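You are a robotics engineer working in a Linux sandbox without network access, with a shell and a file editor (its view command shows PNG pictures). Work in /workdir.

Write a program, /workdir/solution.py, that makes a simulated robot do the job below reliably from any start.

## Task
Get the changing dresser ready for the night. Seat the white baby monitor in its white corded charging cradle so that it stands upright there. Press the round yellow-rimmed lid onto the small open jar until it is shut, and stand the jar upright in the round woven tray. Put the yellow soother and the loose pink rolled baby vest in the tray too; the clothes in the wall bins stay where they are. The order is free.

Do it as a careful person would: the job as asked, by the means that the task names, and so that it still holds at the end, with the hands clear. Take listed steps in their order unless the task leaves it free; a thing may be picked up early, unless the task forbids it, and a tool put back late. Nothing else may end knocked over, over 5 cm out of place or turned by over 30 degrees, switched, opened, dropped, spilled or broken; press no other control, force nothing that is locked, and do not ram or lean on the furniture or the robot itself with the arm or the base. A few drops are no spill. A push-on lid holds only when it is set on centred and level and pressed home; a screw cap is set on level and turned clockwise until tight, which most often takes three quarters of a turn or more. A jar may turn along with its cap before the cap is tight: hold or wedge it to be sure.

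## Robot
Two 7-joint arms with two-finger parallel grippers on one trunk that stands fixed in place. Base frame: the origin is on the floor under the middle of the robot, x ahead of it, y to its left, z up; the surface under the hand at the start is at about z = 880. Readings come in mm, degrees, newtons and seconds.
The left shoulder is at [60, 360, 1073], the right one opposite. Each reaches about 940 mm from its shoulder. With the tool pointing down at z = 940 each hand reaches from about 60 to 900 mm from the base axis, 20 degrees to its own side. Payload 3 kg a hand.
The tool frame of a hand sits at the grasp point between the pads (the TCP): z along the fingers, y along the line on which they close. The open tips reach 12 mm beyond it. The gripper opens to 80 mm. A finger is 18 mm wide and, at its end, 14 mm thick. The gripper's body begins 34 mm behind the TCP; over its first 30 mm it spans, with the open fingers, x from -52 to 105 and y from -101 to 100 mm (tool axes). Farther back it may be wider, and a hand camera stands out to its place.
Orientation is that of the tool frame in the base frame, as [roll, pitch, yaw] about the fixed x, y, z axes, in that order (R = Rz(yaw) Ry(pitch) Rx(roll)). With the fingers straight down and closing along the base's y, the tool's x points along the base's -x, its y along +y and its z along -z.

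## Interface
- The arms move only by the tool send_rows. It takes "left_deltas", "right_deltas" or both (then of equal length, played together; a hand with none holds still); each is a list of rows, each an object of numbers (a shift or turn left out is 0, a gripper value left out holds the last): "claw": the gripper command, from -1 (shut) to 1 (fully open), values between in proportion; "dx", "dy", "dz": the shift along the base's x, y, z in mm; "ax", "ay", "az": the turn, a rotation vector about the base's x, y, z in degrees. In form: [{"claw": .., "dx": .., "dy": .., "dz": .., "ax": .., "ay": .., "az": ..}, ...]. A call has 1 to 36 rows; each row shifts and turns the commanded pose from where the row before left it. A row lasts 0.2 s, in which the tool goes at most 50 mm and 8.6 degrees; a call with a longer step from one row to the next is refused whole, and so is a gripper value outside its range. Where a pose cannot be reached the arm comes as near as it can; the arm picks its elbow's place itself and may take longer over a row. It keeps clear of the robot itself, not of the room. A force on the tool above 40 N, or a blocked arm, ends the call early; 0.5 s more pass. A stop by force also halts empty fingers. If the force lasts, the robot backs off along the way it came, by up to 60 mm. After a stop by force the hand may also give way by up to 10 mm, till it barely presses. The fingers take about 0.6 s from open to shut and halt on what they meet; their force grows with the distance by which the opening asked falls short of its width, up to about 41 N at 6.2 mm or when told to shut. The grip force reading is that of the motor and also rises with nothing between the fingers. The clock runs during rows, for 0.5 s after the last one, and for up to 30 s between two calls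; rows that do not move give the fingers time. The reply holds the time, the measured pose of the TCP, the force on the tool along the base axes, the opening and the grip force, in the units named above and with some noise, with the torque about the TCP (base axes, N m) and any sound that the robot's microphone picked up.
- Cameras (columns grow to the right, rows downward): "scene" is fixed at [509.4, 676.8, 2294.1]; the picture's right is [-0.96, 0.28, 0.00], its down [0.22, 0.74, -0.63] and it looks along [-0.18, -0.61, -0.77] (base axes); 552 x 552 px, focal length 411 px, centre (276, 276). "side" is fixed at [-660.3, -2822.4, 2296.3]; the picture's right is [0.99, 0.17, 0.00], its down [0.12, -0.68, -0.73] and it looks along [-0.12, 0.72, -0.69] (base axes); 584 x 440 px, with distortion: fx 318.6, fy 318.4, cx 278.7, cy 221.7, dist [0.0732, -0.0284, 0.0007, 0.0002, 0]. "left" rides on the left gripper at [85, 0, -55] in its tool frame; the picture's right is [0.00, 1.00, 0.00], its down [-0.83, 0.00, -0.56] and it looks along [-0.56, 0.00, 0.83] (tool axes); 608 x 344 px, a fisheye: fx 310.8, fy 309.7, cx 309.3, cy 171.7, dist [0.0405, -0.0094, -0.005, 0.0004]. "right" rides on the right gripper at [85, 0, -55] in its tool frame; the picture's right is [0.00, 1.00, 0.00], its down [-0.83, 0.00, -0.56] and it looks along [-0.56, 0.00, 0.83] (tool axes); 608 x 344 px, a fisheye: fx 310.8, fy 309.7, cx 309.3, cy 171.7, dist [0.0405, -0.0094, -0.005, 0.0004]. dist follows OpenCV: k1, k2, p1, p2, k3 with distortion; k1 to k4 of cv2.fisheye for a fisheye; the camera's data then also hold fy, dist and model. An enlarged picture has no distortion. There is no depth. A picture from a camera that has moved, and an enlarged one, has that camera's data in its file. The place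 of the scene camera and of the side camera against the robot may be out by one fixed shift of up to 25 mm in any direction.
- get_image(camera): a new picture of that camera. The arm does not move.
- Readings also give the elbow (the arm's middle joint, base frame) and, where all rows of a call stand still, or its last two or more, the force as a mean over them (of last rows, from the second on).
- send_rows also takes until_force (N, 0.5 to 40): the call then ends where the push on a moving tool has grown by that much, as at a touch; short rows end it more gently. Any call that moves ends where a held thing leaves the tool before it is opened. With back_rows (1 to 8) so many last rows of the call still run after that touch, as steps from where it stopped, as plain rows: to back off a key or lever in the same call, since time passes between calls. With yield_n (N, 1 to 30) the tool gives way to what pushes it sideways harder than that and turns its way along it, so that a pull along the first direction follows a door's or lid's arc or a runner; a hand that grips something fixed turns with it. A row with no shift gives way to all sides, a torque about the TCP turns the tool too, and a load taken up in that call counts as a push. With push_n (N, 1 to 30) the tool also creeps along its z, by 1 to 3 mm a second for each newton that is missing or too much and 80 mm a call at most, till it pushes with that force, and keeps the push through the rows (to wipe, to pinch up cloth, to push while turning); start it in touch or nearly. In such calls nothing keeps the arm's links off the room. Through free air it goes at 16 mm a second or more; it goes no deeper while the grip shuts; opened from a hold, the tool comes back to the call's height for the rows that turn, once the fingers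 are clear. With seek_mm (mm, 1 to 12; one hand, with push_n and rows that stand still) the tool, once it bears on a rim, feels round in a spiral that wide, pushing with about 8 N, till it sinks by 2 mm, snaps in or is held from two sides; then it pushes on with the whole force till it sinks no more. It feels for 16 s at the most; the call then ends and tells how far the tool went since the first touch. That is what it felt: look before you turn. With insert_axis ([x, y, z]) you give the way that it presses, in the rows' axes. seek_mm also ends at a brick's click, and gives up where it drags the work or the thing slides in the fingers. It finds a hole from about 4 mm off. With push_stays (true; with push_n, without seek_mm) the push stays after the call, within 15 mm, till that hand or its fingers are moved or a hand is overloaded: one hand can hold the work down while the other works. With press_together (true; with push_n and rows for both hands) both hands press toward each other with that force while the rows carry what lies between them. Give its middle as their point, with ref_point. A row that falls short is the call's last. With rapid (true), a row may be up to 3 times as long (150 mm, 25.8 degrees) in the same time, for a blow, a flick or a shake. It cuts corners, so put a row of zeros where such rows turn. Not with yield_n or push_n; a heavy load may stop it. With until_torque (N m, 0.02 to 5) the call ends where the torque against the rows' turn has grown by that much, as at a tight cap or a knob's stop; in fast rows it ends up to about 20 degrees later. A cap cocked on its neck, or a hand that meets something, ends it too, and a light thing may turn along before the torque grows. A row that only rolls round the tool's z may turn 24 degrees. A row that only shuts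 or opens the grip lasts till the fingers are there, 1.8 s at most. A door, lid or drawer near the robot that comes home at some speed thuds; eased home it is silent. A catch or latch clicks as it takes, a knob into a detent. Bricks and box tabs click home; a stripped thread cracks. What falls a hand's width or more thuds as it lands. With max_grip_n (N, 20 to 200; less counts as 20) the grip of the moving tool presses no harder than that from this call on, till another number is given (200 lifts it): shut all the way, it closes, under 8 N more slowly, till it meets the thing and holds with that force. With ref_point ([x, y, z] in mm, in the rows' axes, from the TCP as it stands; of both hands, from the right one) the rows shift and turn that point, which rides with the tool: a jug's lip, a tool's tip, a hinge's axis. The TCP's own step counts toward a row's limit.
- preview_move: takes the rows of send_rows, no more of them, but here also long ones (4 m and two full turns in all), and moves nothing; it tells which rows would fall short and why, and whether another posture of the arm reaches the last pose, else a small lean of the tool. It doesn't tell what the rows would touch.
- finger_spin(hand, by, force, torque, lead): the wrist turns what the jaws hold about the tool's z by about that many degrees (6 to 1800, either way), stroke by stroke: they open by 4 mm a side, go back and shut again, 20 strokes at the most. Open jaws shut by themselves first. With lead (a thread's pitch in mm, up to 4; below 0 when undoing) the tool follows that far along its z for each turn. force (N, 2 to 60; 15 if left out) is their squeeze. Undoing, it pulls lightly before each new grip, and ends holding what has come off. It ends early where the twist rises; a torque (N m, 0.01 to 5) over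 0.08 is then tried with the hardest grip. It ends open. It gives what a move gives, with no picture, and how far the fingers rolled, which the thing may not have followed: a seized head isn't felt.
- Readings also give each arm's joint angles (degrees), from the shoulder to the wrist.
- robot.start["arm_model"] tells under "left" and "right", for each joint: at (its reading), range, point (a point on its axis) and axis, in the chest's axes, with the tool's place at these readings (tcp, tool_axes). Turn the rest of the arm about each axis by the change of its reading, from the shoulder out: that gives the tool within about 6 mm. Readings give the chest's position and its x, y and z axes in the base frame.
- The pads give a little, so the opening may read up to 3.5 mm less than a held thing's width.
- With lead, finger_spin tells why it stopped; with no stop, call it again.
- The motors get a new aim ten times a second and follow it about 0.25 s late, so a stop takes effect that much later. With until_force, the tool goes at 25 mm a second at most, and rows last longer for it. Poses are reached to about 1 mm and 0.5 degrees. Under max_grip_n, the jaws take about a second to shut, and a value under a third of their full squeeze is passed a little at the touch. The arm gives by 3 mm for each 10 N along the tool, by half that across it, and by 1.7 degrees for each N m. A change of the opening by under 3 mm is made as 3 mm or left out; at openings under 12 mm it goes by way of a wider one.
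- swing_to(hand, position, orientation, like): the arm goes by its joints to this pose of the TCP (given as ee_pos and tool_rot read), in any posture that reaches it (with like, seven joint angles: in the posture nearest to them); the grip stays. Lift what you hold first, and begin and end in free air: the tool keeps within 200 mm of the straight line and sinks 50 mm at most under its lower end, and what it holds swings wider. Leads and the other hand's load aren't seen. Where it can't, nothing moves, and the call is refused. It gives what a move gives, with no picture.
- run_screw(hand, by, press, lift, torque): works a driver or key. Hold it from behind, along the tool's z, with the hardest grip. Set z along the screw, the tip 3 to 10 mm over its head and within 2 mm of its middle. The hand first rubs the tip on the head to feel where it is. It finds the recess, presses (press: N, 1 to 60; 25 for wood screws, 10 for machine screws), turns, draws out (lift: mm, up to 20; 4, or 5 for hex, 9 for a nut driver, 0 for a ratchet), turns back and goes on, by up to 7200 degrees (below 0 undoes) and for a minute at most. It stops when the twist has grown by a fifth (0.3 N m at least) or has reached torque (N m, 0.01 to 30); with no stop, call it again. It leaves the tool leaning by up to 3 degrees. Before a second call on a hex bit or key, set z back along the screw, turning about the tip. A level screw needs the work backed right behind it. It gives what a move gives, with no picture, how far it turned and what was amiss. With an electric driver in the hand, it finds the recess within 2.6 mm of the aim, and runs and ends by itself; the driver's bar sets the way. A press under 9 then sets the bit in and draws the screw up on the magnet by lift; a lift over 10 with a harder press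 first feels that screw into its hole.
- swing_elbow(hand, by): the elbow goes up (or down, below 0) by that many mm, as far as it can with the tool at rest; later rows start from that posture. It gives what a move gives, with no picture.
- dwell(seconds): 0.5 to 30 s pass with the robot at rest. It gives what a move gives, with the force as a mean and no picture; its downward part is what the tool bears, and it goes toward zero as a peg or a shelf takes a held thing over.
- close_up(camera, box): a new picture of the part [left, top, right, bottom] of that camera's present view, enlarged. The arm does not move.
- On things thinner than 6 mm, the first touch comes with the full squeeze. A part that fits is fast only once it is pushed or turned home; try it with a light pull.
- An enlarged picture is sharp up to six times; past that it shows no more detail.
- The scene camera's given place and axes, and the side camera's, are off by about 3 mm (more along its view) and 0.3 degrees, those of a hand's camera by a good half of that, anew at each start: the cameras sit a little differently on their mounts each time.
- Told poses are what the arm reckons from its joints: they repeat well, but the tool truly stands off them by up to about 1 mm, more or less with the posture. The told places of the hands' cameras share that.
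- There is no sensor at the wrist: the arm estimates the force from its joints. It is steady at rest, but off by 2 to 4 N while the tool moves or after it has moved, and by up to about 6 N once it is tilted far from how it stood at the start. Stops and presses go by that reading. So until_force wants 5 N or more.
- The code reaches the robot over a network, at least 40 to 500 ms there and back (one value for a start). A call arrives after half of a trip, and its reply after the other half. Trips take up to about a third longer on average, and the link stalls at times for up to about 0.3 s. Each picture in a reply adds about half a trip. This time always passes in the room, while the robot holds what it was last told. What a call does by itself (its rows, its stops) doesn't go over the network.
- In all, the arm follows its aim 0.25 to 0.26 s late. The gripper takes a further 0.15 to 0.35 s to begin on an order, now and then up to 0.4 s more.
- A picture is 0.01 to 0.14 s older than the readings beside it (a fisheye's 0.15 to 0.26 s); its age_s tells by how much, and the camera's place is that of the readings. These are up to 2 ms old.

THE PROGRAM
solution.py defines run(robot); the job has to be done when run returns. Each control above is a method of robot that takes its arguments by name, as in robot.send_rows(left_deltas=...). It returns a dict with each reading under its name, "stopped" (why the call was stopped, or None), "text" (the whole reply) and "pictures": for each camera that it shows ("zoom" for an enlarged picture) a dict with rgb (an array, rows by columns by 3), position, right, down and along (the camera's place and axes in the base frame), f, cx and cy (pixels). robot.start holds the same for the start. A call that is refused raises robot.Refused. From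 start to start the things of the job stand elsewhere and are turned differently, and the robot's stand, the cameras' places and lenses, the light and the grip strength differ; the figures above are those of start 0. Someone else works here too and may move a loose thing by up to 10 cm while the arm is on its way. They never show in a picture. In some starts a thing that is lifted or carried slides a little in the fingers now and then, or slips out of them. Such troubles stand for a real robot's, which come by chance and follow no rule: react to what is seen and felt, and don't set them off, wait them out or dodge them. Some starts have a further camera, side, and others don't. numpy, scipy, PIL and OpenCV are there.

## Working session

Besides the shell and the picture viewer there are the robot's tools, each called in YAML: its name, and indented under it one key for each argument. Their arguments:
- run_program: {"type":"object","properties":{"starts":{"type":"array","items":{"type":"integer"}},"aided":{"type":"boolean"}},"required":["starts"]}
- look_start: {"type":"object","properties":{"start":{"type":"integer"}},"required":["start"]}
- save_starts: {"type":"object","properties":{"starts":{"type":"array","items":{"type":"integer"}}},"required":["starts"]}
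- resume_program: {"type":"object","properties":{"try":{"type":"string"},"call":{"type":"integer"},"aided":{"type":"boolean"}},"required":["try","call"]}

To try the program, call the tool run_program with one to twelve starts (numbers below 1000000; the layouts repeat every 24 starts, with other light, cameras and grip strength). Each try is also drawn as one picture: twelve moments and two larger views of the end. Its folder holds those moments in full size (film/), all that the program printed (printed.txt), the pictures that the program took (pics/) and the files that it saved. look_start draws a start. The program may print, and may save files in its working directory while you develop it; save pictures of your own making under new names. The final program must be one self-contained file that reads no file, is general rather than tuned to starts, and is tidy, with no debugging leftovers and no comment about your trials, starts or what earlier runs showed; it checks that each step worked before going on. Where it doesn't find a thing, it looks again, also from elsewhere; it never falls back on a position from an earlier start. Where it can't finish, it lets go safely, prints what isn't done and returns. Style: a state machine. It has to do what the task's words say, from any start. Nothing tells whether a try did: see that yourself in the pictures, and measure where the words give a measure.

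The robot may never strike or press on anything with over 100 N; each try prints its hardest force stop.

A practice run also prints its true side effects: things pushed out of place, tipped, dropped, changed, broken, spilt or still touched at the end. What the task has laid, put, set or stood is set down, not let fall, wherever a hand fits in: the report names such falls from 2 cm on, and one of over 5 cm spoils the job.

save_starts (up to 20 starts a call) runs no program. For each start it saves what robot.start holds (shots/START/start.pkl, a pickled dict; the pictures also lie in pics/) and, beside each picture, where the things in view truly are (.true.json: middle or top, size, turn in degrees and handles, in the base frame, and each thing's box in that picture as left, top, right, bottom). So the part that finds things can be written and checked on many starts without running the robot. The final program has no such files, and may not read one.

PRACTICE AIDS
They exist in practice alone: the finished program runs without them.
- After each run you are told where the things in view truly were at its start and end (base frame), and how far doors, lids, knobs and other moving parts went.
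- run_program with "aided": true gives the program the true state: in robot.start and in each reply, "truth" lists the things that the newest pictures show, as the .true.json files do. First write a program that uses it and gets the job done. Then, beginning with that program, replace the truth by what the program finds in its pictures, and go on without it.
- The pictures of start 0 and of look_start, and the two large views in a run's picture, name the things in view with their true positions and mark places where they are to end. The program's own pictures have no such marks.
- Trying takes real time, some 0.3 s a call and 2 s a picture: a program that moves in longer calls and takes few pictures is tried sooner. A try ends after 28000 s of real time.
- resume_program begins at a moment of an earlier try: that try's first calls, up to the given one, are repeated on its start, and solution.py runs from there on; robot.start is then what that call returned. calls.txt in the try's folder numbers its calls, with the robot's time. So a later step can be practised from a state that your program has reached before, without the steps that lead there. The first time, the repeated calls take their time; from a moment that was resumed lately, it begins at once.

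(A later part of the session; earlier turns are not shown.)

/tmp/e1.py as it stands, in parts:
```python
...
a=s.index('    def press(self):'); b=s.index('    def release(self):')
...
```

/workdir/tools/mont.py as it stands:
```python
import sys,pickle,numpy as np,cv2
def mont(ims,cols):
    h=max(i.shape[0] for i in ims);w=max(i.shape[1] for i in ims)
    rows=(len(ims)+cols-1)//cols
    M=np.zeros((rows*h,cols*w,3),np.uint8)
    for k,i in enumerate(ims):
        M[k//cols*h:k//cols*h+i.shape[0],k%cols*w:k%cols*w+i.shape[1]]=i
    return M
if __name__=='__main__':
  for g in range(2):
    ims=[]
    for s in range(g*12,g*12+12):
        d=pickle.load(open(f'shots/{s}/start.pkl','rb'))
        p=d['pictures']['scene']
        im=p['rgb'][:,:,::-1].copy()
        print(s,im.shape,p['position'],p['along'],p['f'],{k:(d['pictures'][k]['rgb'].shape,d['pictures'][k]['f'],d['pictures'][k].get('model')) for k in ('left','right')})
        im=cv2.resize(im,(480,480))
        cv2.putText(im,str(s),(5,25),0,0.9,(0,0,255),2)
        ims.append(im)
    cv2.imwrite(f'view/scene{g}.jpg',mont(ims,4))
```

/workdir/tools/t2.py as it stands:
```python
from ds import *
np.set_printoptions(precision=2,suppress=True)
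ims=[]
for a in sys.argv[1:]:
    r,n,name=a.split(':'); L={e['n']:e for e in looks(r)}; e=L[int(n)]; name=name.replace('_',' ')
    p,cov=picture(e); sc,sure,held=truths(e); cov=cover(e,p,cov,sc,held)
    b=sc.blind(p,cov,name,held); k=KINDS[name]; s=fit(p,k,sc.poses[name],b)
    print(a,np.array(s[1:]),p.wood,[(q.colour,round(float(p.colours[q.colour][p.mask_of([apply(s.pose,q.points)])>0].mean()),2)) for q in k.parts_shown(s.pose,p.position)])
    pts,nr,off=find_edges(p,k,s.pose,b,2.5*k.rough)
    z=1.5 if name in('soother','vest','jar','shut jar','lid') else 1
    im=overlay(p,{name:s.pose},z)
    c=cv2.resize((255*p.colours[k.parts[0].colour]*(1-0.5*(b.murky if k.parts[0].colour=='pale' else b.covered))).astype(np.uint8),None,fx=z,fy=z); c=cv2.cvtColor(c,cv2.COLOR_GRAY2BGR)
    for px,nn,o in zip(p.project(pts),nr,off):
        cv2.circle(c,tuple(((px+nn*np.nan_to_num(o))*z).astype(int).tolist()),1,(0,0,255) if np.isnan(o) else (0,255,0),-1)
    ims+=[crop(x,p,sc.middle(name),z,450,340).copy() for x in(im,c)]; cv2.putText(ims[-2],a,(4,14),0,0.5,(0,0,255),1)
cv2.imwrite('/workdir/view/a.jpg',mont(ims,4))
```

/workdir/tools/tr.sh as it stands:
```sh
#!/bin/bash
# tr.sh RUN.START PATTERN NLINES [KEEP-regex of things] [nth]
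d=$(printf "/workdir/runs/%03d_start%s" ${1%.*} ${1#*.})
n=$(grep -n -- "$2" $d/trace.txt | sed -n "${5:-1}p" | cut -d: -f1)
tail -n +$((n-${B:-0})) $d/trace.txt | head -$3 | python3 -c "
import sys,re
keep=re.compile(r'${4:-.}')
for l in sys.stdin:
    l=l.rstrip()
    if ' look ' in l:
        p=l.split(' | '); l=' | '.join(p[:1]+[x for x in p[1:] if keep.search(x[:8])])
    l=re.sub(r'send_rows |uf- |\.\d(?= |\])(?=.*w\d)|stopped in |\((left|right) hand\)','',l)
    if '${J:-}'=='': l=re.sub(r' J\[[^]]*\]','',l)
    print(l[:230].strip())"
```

```bash
cd /workdir; for r in 9.8 9.23; do grep "MOVE shut" runs/009_start${r#*.}/trace.txt; J=1 B=7 tools/tr.sh $r "!! APPROACH: the fingers" 8 'shut'; J=1 B=3 tools/tr.sh $r "!! APPROACH: the fingers" 3 'shut' 3; echo; done; J=1 B=4 tools/tr.sh 9.23 "!! CARRY" 5 'shut|tray'; B=2 tools/tr.sh 9.34 "!! APPROACH" 2 'monit' 1;  B=2 tools/tr.sh 9.34 "!! APPROACH" 2 'monit' 2; B=4 tools/tr.sh 9.23 "isn't where" 4 'shut'
```

```text
  MOVE shut jar right cost 7.0 w62 [481 56 906 0 35] -> [719 -283 912 -20 35]  cpu4.0
  MOVE shut jar right cost 10.0 w62 [481 56 906 0 35] -> [707 -254 912 0 35]  cpu4.0
  MOVE shut jar right cost 13.9 w62 [481 56 906 0 35] -> [695 -356 912 -60 35]  cpu3.7
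  MOVE shut jar right cost 16.4 w62 [481 56 906 0 35] -> [695 -356 912 -60 35]  cpu3.8
  MOVE shut jar right cost 18.9 w62 [481 56 906 0 35] -> [695 -356 912 -60 35]  cpu4.4
  MOVE shut jar right cost 21.4 w62 [489 59 906 0 35] -> [695 -356 912 -60 35]  cpu4.4
  MOVE shut jar right cost 4.7 w62 [491 60 910 30 15] -> [679 -283 916 -10 15]  cpu2.7
APPROACH
#134 t186 l n8 [249 469 1230 0 -0] w79.9 g0.0 F[-0 -1 -0] J[33 -75 -25 140 -27 112 16]
#136 t190 r n16 [440 55 963 0 35] w79.9 g0.0 F[0 0 2] J[-0 10 52 132 -68 37 104]
#137 look r | shut j s0.73v1.0 e[0.1 0.6]
#138 t193 r n10 uf8 [460 55 935 -0 35] w79.9 g0.1 F[2 -1 4] J[2 17 48 129 -76 38 109]
#139 look r | shut j s0.85v1.0 e[0.1 0.6]
#140 t196 r n10 uf8 [479 56 912 0 34] w79.9 g0.1 F[1 1 3] J[4 22 45 126 -80 38 109] row 9 : TOUCH
!! APPROACH: the fingers met something on the way to the shut jar
#160 t232 r n9 uf8 [461 55 935 0 34] w79.9 g0.1 F[0 -0 1] J[-6 20 57 129 -78 42 109]
#161 look r | shut j s0.85v1.0 e[-3.9 -2.4]
#162 t235 r n10 uf8 [478 55 910 0 34] w79.9 g0.0 F[2 0 2] J[-3 25 53 126 -84 42 111] row 9 : TOUCH

  MOVE shut jar left cost 4.8 w62 [492 388 910 -45 15] -> [679 -146 916 -5 15]  cpu1.2
  MOVE shut jar right cost 7.9 w62 [445 1 906 48 -55] -> [754 -146 912 168 -55]  cpu5.2
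  MOVE shut jar left cost 7.0 w62 [427 -19 906 0 35] -> [719 -146 912 -20 35]  cpu4.3
  MOVE shut jar left cost 9.5 w62 [429 -20 906 0 35] -> [719 -146 912 -20 35]  cpu4.5
  MOVE shut jar right cost 8.8 w62 [431 -21 906 0 35] -> [696 -219 912 -60 35]  cpu4.6
  MOVE shut jar right cost 10.2 w62 [434 -21 906 180 35] -> [719 -146 912 -20 35]  cpu5.1
  MOVE shut jar right cost 11.6 w62 [434 -21 906 0 35] -> [696 -219 912 -60 35]  cpu5.3
APPROACH
#162 t246 r n9 [250 -470 1230 0 -0] w79.9 g0.1 F[1 -1 0] J[18 -69 -21 141 -21 106 4]
#164 t250 l n15 [386 -20 962 0 35] w79.7 g0.0 F[-0 2 0] J[56 -3 -3 144 -62 32 105]
#165 look l | shut j s0.74v1.0 e[1.9 -0.2]
#166 t252 l n10 uf8 [409 -19 935 0 35] w79.7 g0.2 F[-1 2 0] J[54 3 -5 141 -68 28 109]
#167 look l | shut j s0.79v0.9 e[1.8 -0.5]
#168 t255 l n10 uf8 [424 -19 912 0 35] w79.7 g0.1 F[-0 2 -0] J[53 8 -6 139 -72 26 112] row 8 : TOUCH
!! APPROACH: the fingers met something on the way to the shut jar
#190 t293 r n10 uf8 [412 -21 935 -0 35] w79.9 g0.1 F[-2 -1 0] J[-38 -14 83 149 -55 14 100]
#191 look r | shut j s0.91v0.9 e[0.6 -0.1]
#192 t295 r n10 uf8 [428 -21 912 0 35] w79.9 g0.1 F[0 -1 1] J[-57 -19 100 147 -54 8 100] row 8 : TOUCH

#123 t182 l n18 [650 -62 980 -11 16] w62.6 g26.9 F[1 1 -1] J[43 29 -7 96 -5 41 29]
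#124 look l | *shut j s0.94v0.5 e[0.6 -0.6 1.9]T1 in[9.3 -0.1 27.8]
#126 t185 l n8 [680 -146 940 -11 16] w62.6 g26.4 F[0 0 -1] J[45 47 -6 71 -5 48 32]
#127 look l | *shut j s0.94v0.6 e[0.8 -0.3 2.6]T1 in[9.0 -0.1 28.2]
!! CARRY: the shut jar can't be brought to its place
#114 t211 l n9 uf8 [420 -163 1005 177 30] w67.9 g0.1 F[2 1 1]
#115 look l | monito s0.19v0.5 e[1.1 -0.8]
#124 t235 l n10 uf8 [418 -162 1006 176 30] w67.9 g0.1 F[0 0 -0]
#125 look l | monito s0.20v0.5 e[0.0 -0.3]
#199 t312 r n26 [474 -21 964 179 35] w79.9 g0.1 F[1 1 -0]
#200 look r | shut j s0.36v1.0 e[0.1 -0.1]
#201 t315 r n10 uf8 [454 -20 935 179 34] w79.9 g0.1 F[1 -1 1]
#202 look r | shut j s0.44v0.7 LOST
```

```bash
cd /workdir/tools; OMP_NUM_THREADS=1 timeout 100 python3 t2.py 9.34:115:monitor 9.18:139:soother 9.23:202:shut_jar 9.18:69:jar; cp ../view/a.jpg /tmp/v1.jpg; python3 rp.py 9.18 47 69 72 > /dev/null; cp ../view/a.jpg /tmp/v2.jpg;  python3 rp.py 9.36 121 124 127 > /dev/null; python3 - <<'E'
import cv2,numpy as np,glob
cv2.imwrite('/workdir/view/a.jpg',np.vstack([cv2.resize(x,(1800,x.shape[0]*1800//x.shape[1])) for x in map(cv2.imread,('/tmp/v1.jpg','/tmp/v2.jpg','/workdir/view/a.jpg'))]))
E
```

```text
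9.34:115:monitor [0.49 0.69 0.51 0.19] [ 0.2  -0.34] [('pale', 0.62), ('blue', 0.72)]
9.18:139:soother [0.99 0.96 0.24 0.95] [ 0.23 -0.4 ] [('yellow', 0.99), ('teat', nan), ('teat', 0.0)]
9.23:202:shut_jar [0.78 0.6  0.77 0.44] [ 0.18 -0.33] [('pale', 0.58), ('yellow', 0.82)]
9.18:69:jar [0.99 0.93 1.   0.93] [ 0.24 -0.42] [('pale', 0.99), ('green', 0.99)]/workdir/tools/t2.py:8: RuntimeWarning: Mean of empty slice.
  print(a,np.array(s[1:]),p.wood,[(q.colour,round(float(p.colours[q.colour][p.mask_of([apply(s.pose,q.points)])>0].mean()),2)) for q in k.parts_shown(s.pose,p.position)])
numpy/_core/_methods.py:144: RuntimeWarning: invalid value encountered in divide
  ret = ret.dtype.type(ret / rcount)
```

View /workdir/view/a.jpg

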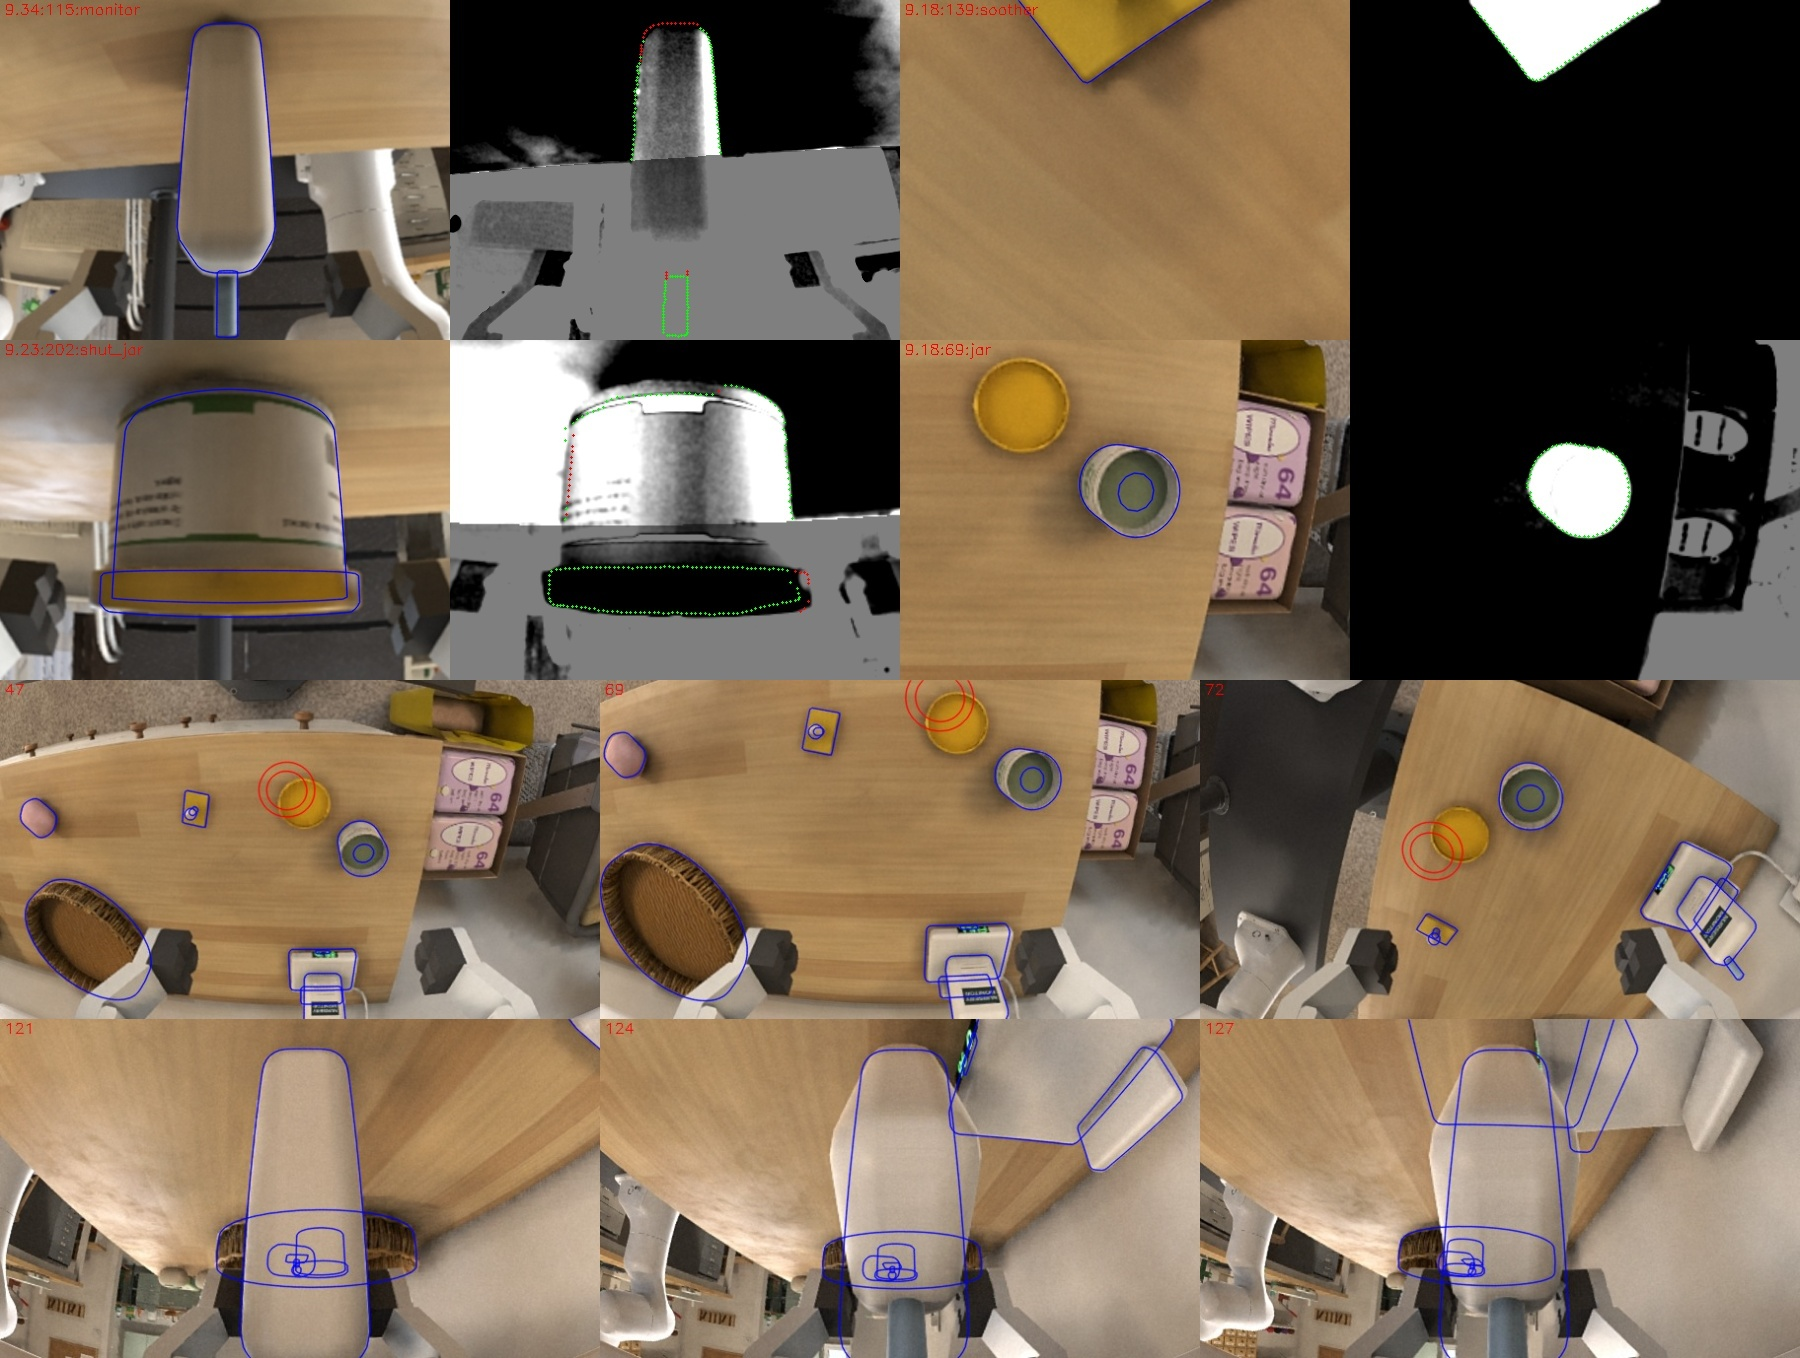

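```bash
cd /workdir && wc -l src/*.py && cat src/a_head.py src/b_things.py
```

```text
  127 src/a_head.py
  136 src/b_things.py
  258 src/c_vision.py
   92 src/d_body.py
  203 src/e_scene.py
  149 src/f_hand.py
  208 src/g_plan.py
  344 src/h_job.py
 1517 total
"""Get the changing dresser ready for the night.

The hand cameras find the things by colour and fit their known shapes to the pictures.  A planner
picks the hand, the grip and the way that keep clear of everything, and a state machine works
through the jobs, looking again before and after every step.  Units: mm, degrees, newtons.
"""
import copy
import itertools
from collections import Counter, namedtuple
from enum import Enum, auto
from functools import cached_property

import cv2
import numpy as np
from numpy.lib.stride_tricks import sliding_window_view
from scipy.spatial.transform import Rotation

TABLE = 880.0
HANDS = ("left", "right")
UP = np.array([0.0, 0.0, 1.0])


# ---------------------------------------------------------------------------------- geometry

def frame(position=(0, 0, 0), yaw=0.0, pitch=0.0, roll=0.0):
    pose = np.eye(4)
    pose[:3, :3] = Rotation.from_euler("xyz", [roll, pitch, yaw], degrees=True).as_matrix()
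    pose[:3, 3] = position
    return pose


def apply(pose, points):
    """Points of a frame (or of a stack of frames) in the parent's axes."""
    points = np.asarray(points, float)
    shift = pose[..., :3, 3] if points.ndim == 1 else pose[..., None, :3, 3]
    return points @ np.swapaxes(pose[..., :3, :3], -1, -2) + shift


def inverse(pose):
    return np.linalg.inv(pose)


def shifted(pose, by):
    return frame(by) @ pose


def turned(pose, rotation, about):
    """The pose turned by a rotation vector about a point."""
    turn = np.eye(4)
    turn[:3, :3] = Rotation.from_rotvec(rotation, degrees=True).as_matrix()
    turn[:3, 3] = about - turn[:3, :3] @ about
    return turn @ pose


def angle_between(a, b):
    return np.degrees(np.arccos(np.clip(a @ b / np.linalg.norm(a) / np.linalg.norm(b), -1, 1)))


def heading(pose):
    """Yaw of a frame whose y axis is about level."""
    return np.degrees(np.arctan2(-pose[..., 0, 1], pose[..., 1, 1]))


def wrapped(angle):
    return (angle + 180) % 360 - 180


def lathe(profile, x=0.0, y=0.0, sides=48):
    """Vertices of a body of revolution from its (radius, height) pairs."""
    around = np.linspace(0, 2 * np.pi, sides, endpoint=False)
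    return np.array([(x + r * np.cos(a), y + r * np.sin(a), z) for r, z in profile for a in around])


def block(low, high, radius=0.0):
    """Vertices of a box with rounded edges."""
    low, high = np.array(low, float), np.array(high, float)
    ways = np.array([w for w in itertools.product((0, 1, 2), repeat=3) if max(w) == 2], float)
    ways /= np.linalg.norm(ways, axis=1, keepdims=True)
    corners = np.array(list(itertools.product((-1, 1), repeat=3)))[:, None]
    points = (low + high) / 2 + corners * ((high - low) / 2 - radius + radius * ways)
    return np.unique(points.reshape(-1, 3).round(3), axis=0)


def shell(low, high, spacing):
    """Points spread over the faces of a box."""
    axes = [np.linspace(a, b, int(np.ceil(abs(b - a) / spacing)) + 1) for a, b in zip(low, high)]
    grid = np.array(list(itertools.product(*axes)))
    return grid[((grid == low) | (grid == high)).any(axis=1)]



def tool_pose(stance):
    """Tool poses from stances (x, y, z, yaw, tilt): with tilt the fingers swing forward from down."""
    stance = np.asarray(stance, float)
    yaw, tilt = np.radians(stance[..., 3]), np.radians(stance[..., 4])
    ahead = np.stack([np.cos(yaw), np.sin(yaw), 0 * yaw], axis=-1)
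    cos, sin = np.cos(tilt)[..., None], np.sin(tilt)[..., None]
    pose = np.zeros(stance.shape[:-1] + (4, 4))
    pose[..., :3, 0] = -cos * ahead - sin * UP
    pose[..., :3, 1] = np.cross(UP, ahead)
    pose[..., :3, 2] = sin * ahead - cos * UP
    pose[..., :3, 3] = stance[..., :3]
    pose[..., 3, 3] = 1
    return pose


def stance_of(pose, near_yaw=0.0):
    tilt = np.degrees(np.arctan2(-pose[2, 0], -pose[2, 2]))
    return np.r_[pose[:3, 3], near_yaw + wrapped(heading(pose) - near_yaw), tilt]


def raised(stance, by):
    return stance + np.array([0, 0, by, 0, 0])


def sampled(stances, step, turn):
    """Stances along a chain of straight legs, at most `step` mm and `turn` degrees apart."""
    legs = []
    for start, end in zip(stances, stances[1:]):
        count = max(np.linalg.norm((end - start)[:3]) / step, np.linalg.norm((end - start)[3:]) / turn, 1)
        legs.append(np.linspace(start, end, int(np.ceil(count)) + 1)[1:])
    return legs


def backed(stance, by):
    """The stance drawn back along the fingers."""
    return stance - by * tool_pose(stance)[..., :3, 2] @ np.eye(3, 5)

# ------------------------------------------------------------------------- the things and the room

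# A convex piece of a thing as a camera sees it; a patch has a colour but no outline to fit.
# It shows only where the direction to the camera, times `facing`, is more than `least`.
Part = namedtuple("Part", "points colour patch facing least", defaults=(False, UP, -2.0))
# A box to keep `pad` away from; `rounded` makes it a cylinder and `wall` a hollow one.
Solid = namedtuple("Solid", "low high pad rounded wall", defaults=(False, 0.0))
# A way to hold a thing, in its own frame: grasp point, width, and the hand's yaws and tilts.
Grip = namedtuple("Grip", "point width yaws tilts cost", defaults=(0.0,))
# Ways a thing comes to rest, as (pitch, roll, step of the yaws that look different).
Rest = namedtuple("Rest", "pitch roll step")

ANY_YAW = tuple(range(0, 360, 15))
TRAY_FLOOR = 6.0
TRAY_INNER = 135.0
SEAT = np.array([0.0, 0.0, 28.0])
LID_HOME = 43.0
LID_ON_RIM = 47.0


class Kind:
    """What a thing looks like, what room it takes and how it is held.  Its origin is under it."""

    def __init__(self, parts, solids, rests, grips=(), squeeze=30, rough=1.2, upright=False):
        self.parts, self.solids, self.rests = parts, solids, rests
        self.grips, self.squeeze, self.rough = grips, squeeze, rough
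        self.upright = upright
        self.points = np.vstack([part.points for part in parts])
        body = parts[0].points
        self.middle = (body.min(axis=0) + body.max(axis=0)) / 2
        self.round = rests[0].step == 360

    def resting(self, rest, x, y, yaw, floor):
        """The pose with the thing's middle over (x, y) and its lowest point on the floor."""
        pose = frame(yaw=yaw) @ frame(pitch=rest.pitch, roll=rest.roll)
        middle = apply(pose, self.middle)
        return shifted(pose, (x - middle[0], y - middle[1], floor - self.lowest(pose)))

    @cached_property
    def skin(self):
        """Points spread over the thing, to tell what it would touch."""
        points = []
        for solid in self.solids:
            (x, y, _), radius = np.add(solid.low, solid.high) / 2, (solid.high[0] - solid.low[0]) / 2
            rings = [(radius, z) for z in np.linspace(solid.low[2], solid.high[2], 3)]
            points.append(lathe(rings, x, y, 12) if solid.rounded else shell(solid.low, solid.high, 24))
        return np.vstack(points)

    def parts_shown(self, pose, camera):
        local = apply(inverse(pose), camera)
        sights = [local - part.points.mean(axis=0) for part in self.parts]
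        return [part for part, sight in zip(self.parts, sights)
                if sight @ part.facing > part.least * np.linalg.norm(sight)]

    def lowest(self, pose):
        return apply(pose, self.points)[:, 2].min()


def cylinder(radius, bottom, top, pad, x=0.0, y=0.0, wall=0.0):
    return Solid((x - radius, y - radius, bottom), (x + radius, y + radius, top), pad, True, wall)


def lid_parts(z):
    return [Part(lathe([(34.8, z), (34.8, z + 7.5), (33.0, z + 9.5)]), "yellow"),
            Part(lathe([(25.0, z + 8.0)]), "label", least=0.25)]


JAR_BODY = Part(lathe([(30.0, 0), (31.0, 2), (31.0, 44), (31.6, 45), (31.6, 49)]), "pale")
JAR_GRIPS = [Grip((0, 0, 30), 62, ANY_YAW, (0, 15, -15)), Grip((0, 0, 26), 62, (0, 180), (35, -55), 1.0)]
KINDS = {
    "cradle": Kind(
        [Part(block((-50, -60, 4), (50, 60, 28), 7), "pale"),
         Part(block((36, -39, 24), (50, 39, 60), 4), "pale"),
         Part(block((-51, -12, 11), (-50, 12, 19)), "green", True, (-1, 0, 0), 0.2)],
        [Solid((-50, -60, 0), (50, 60, 28), 4), Solid((36, -39, 28), (50, 39, 60), 3)],
        [Rest(0, 0, 20)]),
    "tray": Kind(
        [Part(lathe([(150, 0), (151, 24), (149, 48)]), "wicker")],
        [cylinder(153, 0, 48, 4, wall=153 - TRAY_INNER)],
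        [Rest(0, 0, 360)], rough=4),
    "jar": Kind(
        [JAR_BODY, Part(lathe([(14, 42)], sides=12), "green", True, least=0.5)],
        [cylinder(32, 0, 49, 6)],
        [Rest(0, 0, 360)],
        JAR_GRIPS, upright=True),
    "lid": Kind(
        lid_parts(0),
        [cylinder(36, 0, 10, 4)],
        [Rest(0, 0, 360)],
        [Grip((0, 0, 13.3), 71, ANY_YAW, (0,))], squeeze=35, upright=True),
    "shut jar": Kind(
        [JAR_BODY] + lid_parts(LID_HOME),
        [cylinder(32, 0, 43, 6), cylinder(36, 43, 53, 6)],
        [Rest(0, 0, 360)],
        JAR_GRIPS, upright=True),
    "monitor": Kind(
        [Part(block((-17, -33, 0), (17, 33, 112), 10), "pale"),
         Part(lathe([(4.7, 112), (4.7, 142)], y=-19.5, sides=12), "blue", least=-0.1)],
        [Solid((-17, -33, 0), (17, 33, 106), 10), cylinder(5, 106, 142, 10, y=-19.5)],
        [Rest(0, 0, 30), Rest(90, 0, 30), Rest(-90, 0, 30), Rest(0, 90, 30), Rest(0, -90, 30)],
        [Grip((0, 8, 96), 34, (-90,), (30, 22, 40)), Grip((0, 8, 96), 34, (90,), (-30, -22, -40), 0.8),
         Grip((0, 0, 97), 66, (0,), (45,), 2.0), Grip((0, 0, 97), 66, (180,), (45,), 2.0)],
        squeeze=35, upright=True),
    "soother": Kind(
        [Part(block((-18, -25, 0), (18, 25, 3.6), 1.5), "yellow"),
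         Part(lathe([(4.5, 4), (4.5, 16)], sides=12), "teat", True, least=0),
         Part(lathe([(4.5, 15), (7.5, 19), (8, 23), (7, 27), (3.5, 31)], sides=12), "teat", True, least=0)],
        [Solid((-18, -25, 0), (18, 25, 4), 4), cylinder(8.5, 4, 31, 5)],
        [Rest(0, 0, 30), Rest(113, 0, 30)],
        [Grip((0, 0, 21), 16, ANY_YAW, (0, 15, 30, -15)),
         Grip((-6, 0, 22), 16, (0,), (90, 100), 1.0), Grip((-6, 0, 22), 16, (180,), (-90, -100), 1.0)], squeeze=20),
    "vest": Kind(
        [Part(block((-34, -24, 0), (34, 24, 45), 17), "pink")],
        [Solid((-33, -23, 0), (33, 23, 45), 4)],
        [Rest(0, 0, 30)],
        [Grip((0, 0, 24), 48, (0, 180), (0, 15, 30, -15))], squeeze=20, rough=2.5),
}

TRAY_WALL = [apply(frame(yaw=yaw), block((TRAY_INNER, -30, 0), (151, 30, 48))) for yaw in range(0, 360, 22)]

# The furniture in the cradle's frame: x to the wall, y to the left, z up from the dresser's top.
TOP_LOW, TOP_HIGH = np.array([-420.0, -790.0]), np.array([135.0, 145.0])
FURNITURE = [
    Solid((140, -2000, -880), (400, 2000, 1600), 15),       # wall
    Solid((125, 45, 70), (140, 135, 168), 8),               # socket
    Solid((95, 62, 0), (140, 118, 148), 8),                 # plug and cord
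    Solid((-3, -960, 260), (140, -28, 410), 15),            # wall bins
    Solid((-20, 5, 405), (140, 40, 485), 15),               # shelf bracket
    Solid((-65, -1180, 480), (140, 115, 800), 20),          # shelf with its toys
    Solid((-220, -1300, 800), (140, 300, 1600), 20),        # wall cupboards
    Solid((-380, -1200, 0), (-130, -795, 60), 15),          # nappies and wipes
    Solid((-130, -1200, 0), (140, -880, 160), 15),          # wipes warmer
    Solid((-360, 520, 50), (140, 1500, 1100), 20),          # hanging clothes
]
```

```bash
cd /workdir && cat src/c_vision.py
```

```text
# ------------------------------------------------------------------------------------ vision

WOOD = np.array([0.23, -0.41])     # log(red / green) and log(blue / green) of the dresser's top
SEED_COLOURS = ("pale", "blue", "green", "yellow", "pink", "wicker")
Sighting = namedtuple("Sighting", "pose fill edge seen score")
# Masks of a picture: what is covered, and where a pale thing wouldn't stand out either.
Blind = namedtuple("Blind", "covered murky")


def ramp(value, low, high):
    return np.clip((value - low) / (high - low), 0, 1)


class Picture:
    """One picture of a hand camera: its lens and how far each pixel has each colour."""

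    def __init__(self, data, wood):
        self.rgb = np.asarray(data["rgb"])
        self.position = np.asarray(data["position"], float)
        self.axes = np.array([data["right"], data["down"], data["along"]], float)
        self.focal = np.array([data["f"], data.get("fy", data["f"])], float)
        self.centre = np.array([data["cx"], data["cy"]], float)
        self.fisheye = np.r_[np.asarray(data["dist"])[::-1], 1.0] if data.get("model") == "fisheye" else None
        self.size = np.array(self.rgb.shape[1::-1])
        self.wood = wood

    def project(self, points):
        local = (np.asarray(points, float) - self.position) @ self.axes.T
        if self.fisheye is None:
            return self.centre + self.focal * local[..., :2] / np.maximum(local[..., 2:], 1.0)
        off = np.linalg.norm(local[..., :2], axis=-1, keepdims=True) + 1e-9
        angle = np.minimum(np.arctan2(off, local[..., 2:]), 1.6)
        return self.centre + self.focal * local[..., :2] / off * angle * np.polyval(self.fisheye, angle ** 2)

    def on_level(self, pixel, z):
        """The point at height z that a pixel shows, or None above the horizon."""
        flat = (np.asarray(pixel, float) - self.centre) / self.focal
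        if self.fisheye is None:
            ray = np.r_[flat, 1.0] @ self.axes
        else:
            angle = bent = np.linalg.norm(flat) + 1e-9
            for _ in range(8):
                angle = bent / np.polyval(self.fisheye, angle ** 2)
            ray = np.r_[flat / bent * np.sin(angle), np.cos(angle)] @ self.axes
        reach = (z - self.position[2]) / min(ray[2], -1e-9)
        return self.position + ray * reach if ray[2] < -0.1 and reach > 0 else None

    def pixels_per_mm(self, point):
        return self.focal[0] / np.linalg.norm(point - self.position)

    def shows_well(self, kind, pose):
        """False from too close by, and at so low an angle that glare washes the colours out."""
        distance = np.linalg.norm(apply(pose, kind.middle) - self.position)
        return 0.65 * np.ptp(kind.points[:, 1]) < distance < max(2.3 * (self.position[2] - TABLE), 220)

    def contains(self, pixels, margin=0):
        return ((pixels >= margin) & (pixels <= self.size - 1 - margin)).all(axis=-1)

    @cached_property
    def smooth(self):
        return cv2.GaussianBlur(self.rgb.astype(np.float32), (0, 0), 0.8) + 4

    @cached_property
    def shades(self):
        """Hue and, with less weight, brightness: what changes at an edge."""
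        bright = self.smooth.mean(axis=2, keepdims=True)
        return np.dstack([self.smooth[..., [0, 2]] / bright, 0.35 * np.log(bright)])

    @cached_property
    def colours(self):
        """Shares from 0 to 1, judged against the wood so that light and colour cast drop out."""
        smooth = self.smooth
        chroma = np.log(smooth[..., [0, 2]] / smooth[..., [1]])
        sample = chroma[::4, ::4].reshape(-1, 2)
        for radius in (0.12, 0.08, 0.06):
            near = sample[np.linalg.norm(sample - self.wood, axis=1) < radius]
            if len(near) > 0.15 * len(sample):
                self.wood = np.clip(np.median(near, axis=0), WOOD - 0.08, WOOD + 0.08)
        red, blue = np.moveaxis(chroma - self.wood.astype(np.float32), -1, 0)
        cool, rosy = 0.88 * blue - 0.47 * red, 0.47 * blue + 0.88 * red
        pink = ramp(rosy, 0.06, 0.14) * ramp(cool, -0.25, -0.1)
        green = ramp(-rosy, 0.07, 0.17) * ramp(-red, 0.12, 0.22)
        yellow = ramp(0.12 * np.minimum(cool + 0.25, 0) - rosy, 0.05, 0.13) * ramp(cool, 0.08, -0.04) * (1 - green)
        pale = np.maximum(ramp(cool, 0.05, 0.17) * (1 - pink), green)
        wicker = ramp(-cool, 0.06, 0.2) * ramp(rosy, -0.2, -0.1)
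        dark = ramp(smooth[..., 0] / np.median(smooth[::4, ::4, 0]), 0.75, 0.4) * (1 - wicker)
        return {"pink": pink, "dark": dark, "green": green, "yellow": yellow, "pale": pale,
                "label": np.minimum(1 - yellow, ramp(np.maximum(cool, -2 * red), 0.05, 0.2)),
                "blue": ramp(cool, 0.38, 0.48),
                "teat": ramp(rosy, -0.28, -0.16),
                "wicker": cv2.morphologyEx(wicker, cv2.MORPH_CLOSE, np.ones((5, 5), np.uint8))}

    def outline(self, points):
        """Points along the silhouette of a convex body, a few pixels apart."""
        rays = points - self.position
        sight = rays.mean(axis=0) / np.linalg.norm(rays.mean(axis=0))
        across = np.cross(sight, self.axes[1])
        across /= np.linalg.norm(across)
        plane = rays @ np.array([across, np.cross(sight, across)]).T / np.maximum(rays @ sight, 1.0)[:, None]
        hull = cv2.convexHull((1000 * plane).astype(np.float32), returnPoints=False).ravel()
        hull = np.r_[hull, hull[0]]
        run = np.r_[0, np.cumsum(np.linalg.norm(np.diff(plane[hull], axis=0), axis=1))]
        steps = np.linspace(0, run[-1], int(np.clip(run[-1] * self.focal[0] / 3, 16, 140)), endpoint=False)
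        return np.column_stack([np.interp(steps, run, points[hull, i]) for i in range(3)])

    def area(self, points):
        """Pixels that a convex body takes, those outside the picture too."""
        return max(cv2.contourArea(cv2.convexHull(self.project(points).astype(np.float32))), 1.0)

    def paint(self, canvas, points, value=1):
        """Fill the silhouette of a convex body on a canvas of the picture's size."""
        if ((points - self.position) @ self.axes[2]).max() > 0:
            pixels = np.clip(self.project(self.outline(points)), -5000, 5000)
            cv2.fillPoly(canvas, [np.round(pixels * 8).astype(np.int32)], value, shift=3)

    def mask_of(self, bodies, grow=0):
        canvas = np.zeros(self.rgb.shape[:2], np.uint8)
        for points in bodies:
            self.paint(canvas, points)
        return cv2.dilate(canvas, np.ones((2 * grow + 1, 2 * grow + 1), np.uint8))


def sample(image, pixels):
    pixels = pixels.astype(np.float32)
    return cv2.remap(image, pixels[..., 0], pixels[..., 1], cv2.INTER_LINEAR, borderMode=cv2.BORDER_REPLICATE)


def either_side(profiles, window):
    """Means of the samples just before and just after each place along the profiles."""
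    means = sliding_window_view(profiles, window, axis=1).mean(axis=-1)
    return means[:, :-window - 1], means[:, window + 1:]


def inside_polygon(pixels, polygon):
    sides = np.roll(polygon, -1, axis=0) - polygon
    offset = pixels[:, None] - polygon
    cross = sides[:, 0] * offset[..., 1] - sides[:, 1] * offset[..., 0]
    return (cross > 0).all(axis=1) | (cross < 0).all(axis=1)


def find_edges(picture, kind, pose, blind, reach):
    """Search across the expected outline, `reach` mm each way, for where the colour ends.

    Returns the visible outline points, their normals and the pixel offsets (NaN without an edge).
    """
    parts = kind.parts_shown(pose, picture.position)
    outlines = [picture.outline(apply(pose, part.points)) for part in parts]
    polygons = [picture.project(points) for points in outlines]
    scale = picture.pixels_per_mm(apply(pose, kind.middle))
    window = int(np.clip(1.25 * kind.rough * scale, 2, 5 * kind.rough))
    span = int(np.clip(reach * scale, 2, 45))
    steps = np.arange(-span - window, span + window + 1)
    found = [(np.zeros((0, 3)), np.zeros((0, 2)), np.zeros(0))]
    for index, (part, points, pixels) in enumerate(zip(parts, outlines, polygons)):
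        if part.patch:
            continue
        hidden = blind.murky if part.colour == "pale" else blind.covered
        tangents = np.roll(pixels, -1, axis=0) - np.roll(pixels, 1, axis=0)
        normals = tangents[:, ::-1] * (1, -1) / (np.linalg.norm(tangents, axis=1, keepdims=True) + 1e-9)
        normals *= np.sign(np.sum(normals * (pixels - pixels.mean(axis=0))))
        keep = picture.contains(pixels, window + 1) & (sample(hidden, (pixels + window * normals)[None])[0] == 0)
        for other, polygon in enumerate(polygons):
            if other > index or (other < index and parts[other].colour == part.colour):
                keep &= ~inside_polygon(pixels + normals, polygon)
        if not keep.any():
            continue
        points, pixels, normals = points[keep], pixels[keep], normals[keep]
        line = pixels[:, None] + steps[:, None] * normals[:, None]
        inside, outside = either_side(sample(picture.colours[part.colour], line), window)
        shades = sample(picture.shades, line)
        contrast = np.linalg.norm(np.subtract(*either_side(shades, window)), axis=2)
        drop = np.maximum(inside - outside, (part.colour != "wicker") * 0.9 * inside * contrast / (contrast + 0.1))
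        blocked = (sample(hidden, line) > 0) | ~picture.contains(line)
        drop[sliding_window_view(blocked, 2 * window + 1, axis=1).any(axis=2)] = 0
        places = steps[window:-window]
        rows, best = np.arange(len(points)), np.argmax(drop - 0.3 * np.abs(places) / span, axis=1)
        view = shades[rows[:, None], best[:, None] + np.arange(2 * window + 1)]
        view -= view[:, -1:]
        level = (view * view[:, :1]).sum(axis=2) / ((view[:, :1] ** 2).sum(axis=2) + 1e-6)
        offsets = places[best] - window - 0.5 + np.clip(level, 0, 1).sum(axis=1)
        found.append((points, normals, np.where(drop[rows, best] > 0.35, offsets, np.nan)))
    return tuple(np.concatenate(column) for column in zip(*found))


def freedoms_on_table(kind, pose):
    """Ways a pose may change, as rows of (shift, turn), each scaled by how far it is likely to."""
    ways = [(30, 0, 0, 0, 0, 0), (0, 30, 0, 0, 0, 0)]
    if not (kind.round and abs(pose[2, 2]) > 0.99):
        ways.append((0, 0, 0, 0, 0, 20))
    return np.array(ways, float)


def fit(picture, kind, pose, blind, freedoms=None):
    """Move a pose within its freedoms till the thing's outline lies on the picture's edges."""
    freedoms = freedoms_on_table(kind, pose) if freedoms is None else freedoms
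    total = np.zeros(len(freedoms))
    for reach in kind.rough * np.array([12, 8, 6, 4, 2.5, 1.7, 1.7]):
        points, normals, offsets = find_edges(picture, kind, pose, blind, reach)
        hit = ~np.isnan(offsets)
        if hit.sum() < 6:
            break
        points, normals, offsets = points[hit], normals[hit], offsets[hit]
        middle = apply(pose, kind.middle)
        speeds = freedoms[:, None, :3] + np.cross(np.radians(freedoms[:, None, 3:]), points - middle)
        slopes = ((picture.project(points + 1e-3 * speeds) - picture.project(points)) * normals).sum(axis=2).T / 1e-3
        spread, step = max(0.35 * reach * picture.pixels_per_mm(middle), 0.8), np.zeros(len(freedoms))
        for _ in range(3):
            weights = 1 / (1 + ((offsets - slopes @ step) / spread) ** 2) ** 2 / (3 * spread) ** 2
            step = np.linalg.solve(slopes.T @ (weights[:, None] * slopes) + np.eye(len(freedoms)),
                                   slopes.T @ (weights * offsets) - total)
        total += step
        change = step @ freedoms
        pose = shifted(turned(pose, change[3:], middle), change[:3])
    return judge(picture, kind, pose, blind)


def judge(picture, kind, pose, blind):
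    """How well a pose explains the picture: colours inside, edges around, and the share in view."""
    labels, parts = np.zeros_like(blind.covered), kind.parts_shown(pose, picture.position)
    for index, part in enumerate(parts):
        picture.paint(labels, apply(pose, part.points), index + 1)
    left, top, width, height = cv2.boundingRect(labels)
    box = np.s_[top:top + height, left:left + width]
    shares = []
    for index, part in enumerate(parts):
        hidden = blind.murky if part.colour == "pale" else blind.covered
        shares.append(picture.colours[part.colour][box][(labels[box] == index + 1) & (hidden[box] == 0)])
    shown = sum(map(len, shares))
    if shown < 20:
        return Sighting(pose, 0.0, 0.0, 0.0, 0.0)
    fill = np.concatenate(shares).mean()
    marks = [share.mean() for share in shares[1:] if len(share) > 3]
    offsets = find_edges(picture, kind, pose, blind, 2.5 * kind.rough)[2]
    slack = max(1.2, kind.rough * picture.pixels_per_mm(apply(pose, kind.middle)))
    edge = np.nan_to_num(1 / (1 + (offsets / slack) ** 4)).sum() / (len(offsets) + 2)
    seen = max(shown / picture.area(apply(pose, kind.points)),
               *(0.3 * len(share) / picture.area(apply(pose, part.points)) * (not part.patch)
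                 for part, share in zip(parts, shares)))
    score = fill ** 2 * (0.3 + 0.7 * edge) * (0.5 + 0.5 * min(marks + [0.6]) / 0.6)
    return Sighting(pose, fill, edge, min(seen, 1.0), score)


def blobs(picture, part, region):
    """Middles of the patches of a part's colour that are large enough to be it, largest first."""
    mask = ((picture.colours[part.colour] > 0.8) & region).astype(np.uint8)
    if part.patch:
        mask = cv2.morphologyEx(mask, cv2.MORPH_CLOSE, np.ones((5, 5), np.uint8))
    mask = cv2.morphologyEx(mask, cv2.MORPH_OPEN, np.ones((3, 3), np.uint8))
    contours = cv2.findContours(mask, cv2.RETR_EXTERNAL, cv2.CHAIN_APPROX_SIMPLE)[0]
    face = np.prod(np.sort(np.ptp(part.points, axis=0))[1:])
    for contour in sorted(contours, key=cv2.contourArea, reverse=True)[:6]:
        moments, area = cv2.moments(cv2.convexHull(contour)), cv2.contourArea(contour)
        if area > 8:
            pixel = np.array([moments["m10"], moments["m01"]]) / moments["m00"]
            point = picture.on_level(pixel, TABLE + part.points[:, 2].mean())
            if point is not None and area > 0.12 * face * picture.pixels_per_mm(point) ** 2:
                yield pixel
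```

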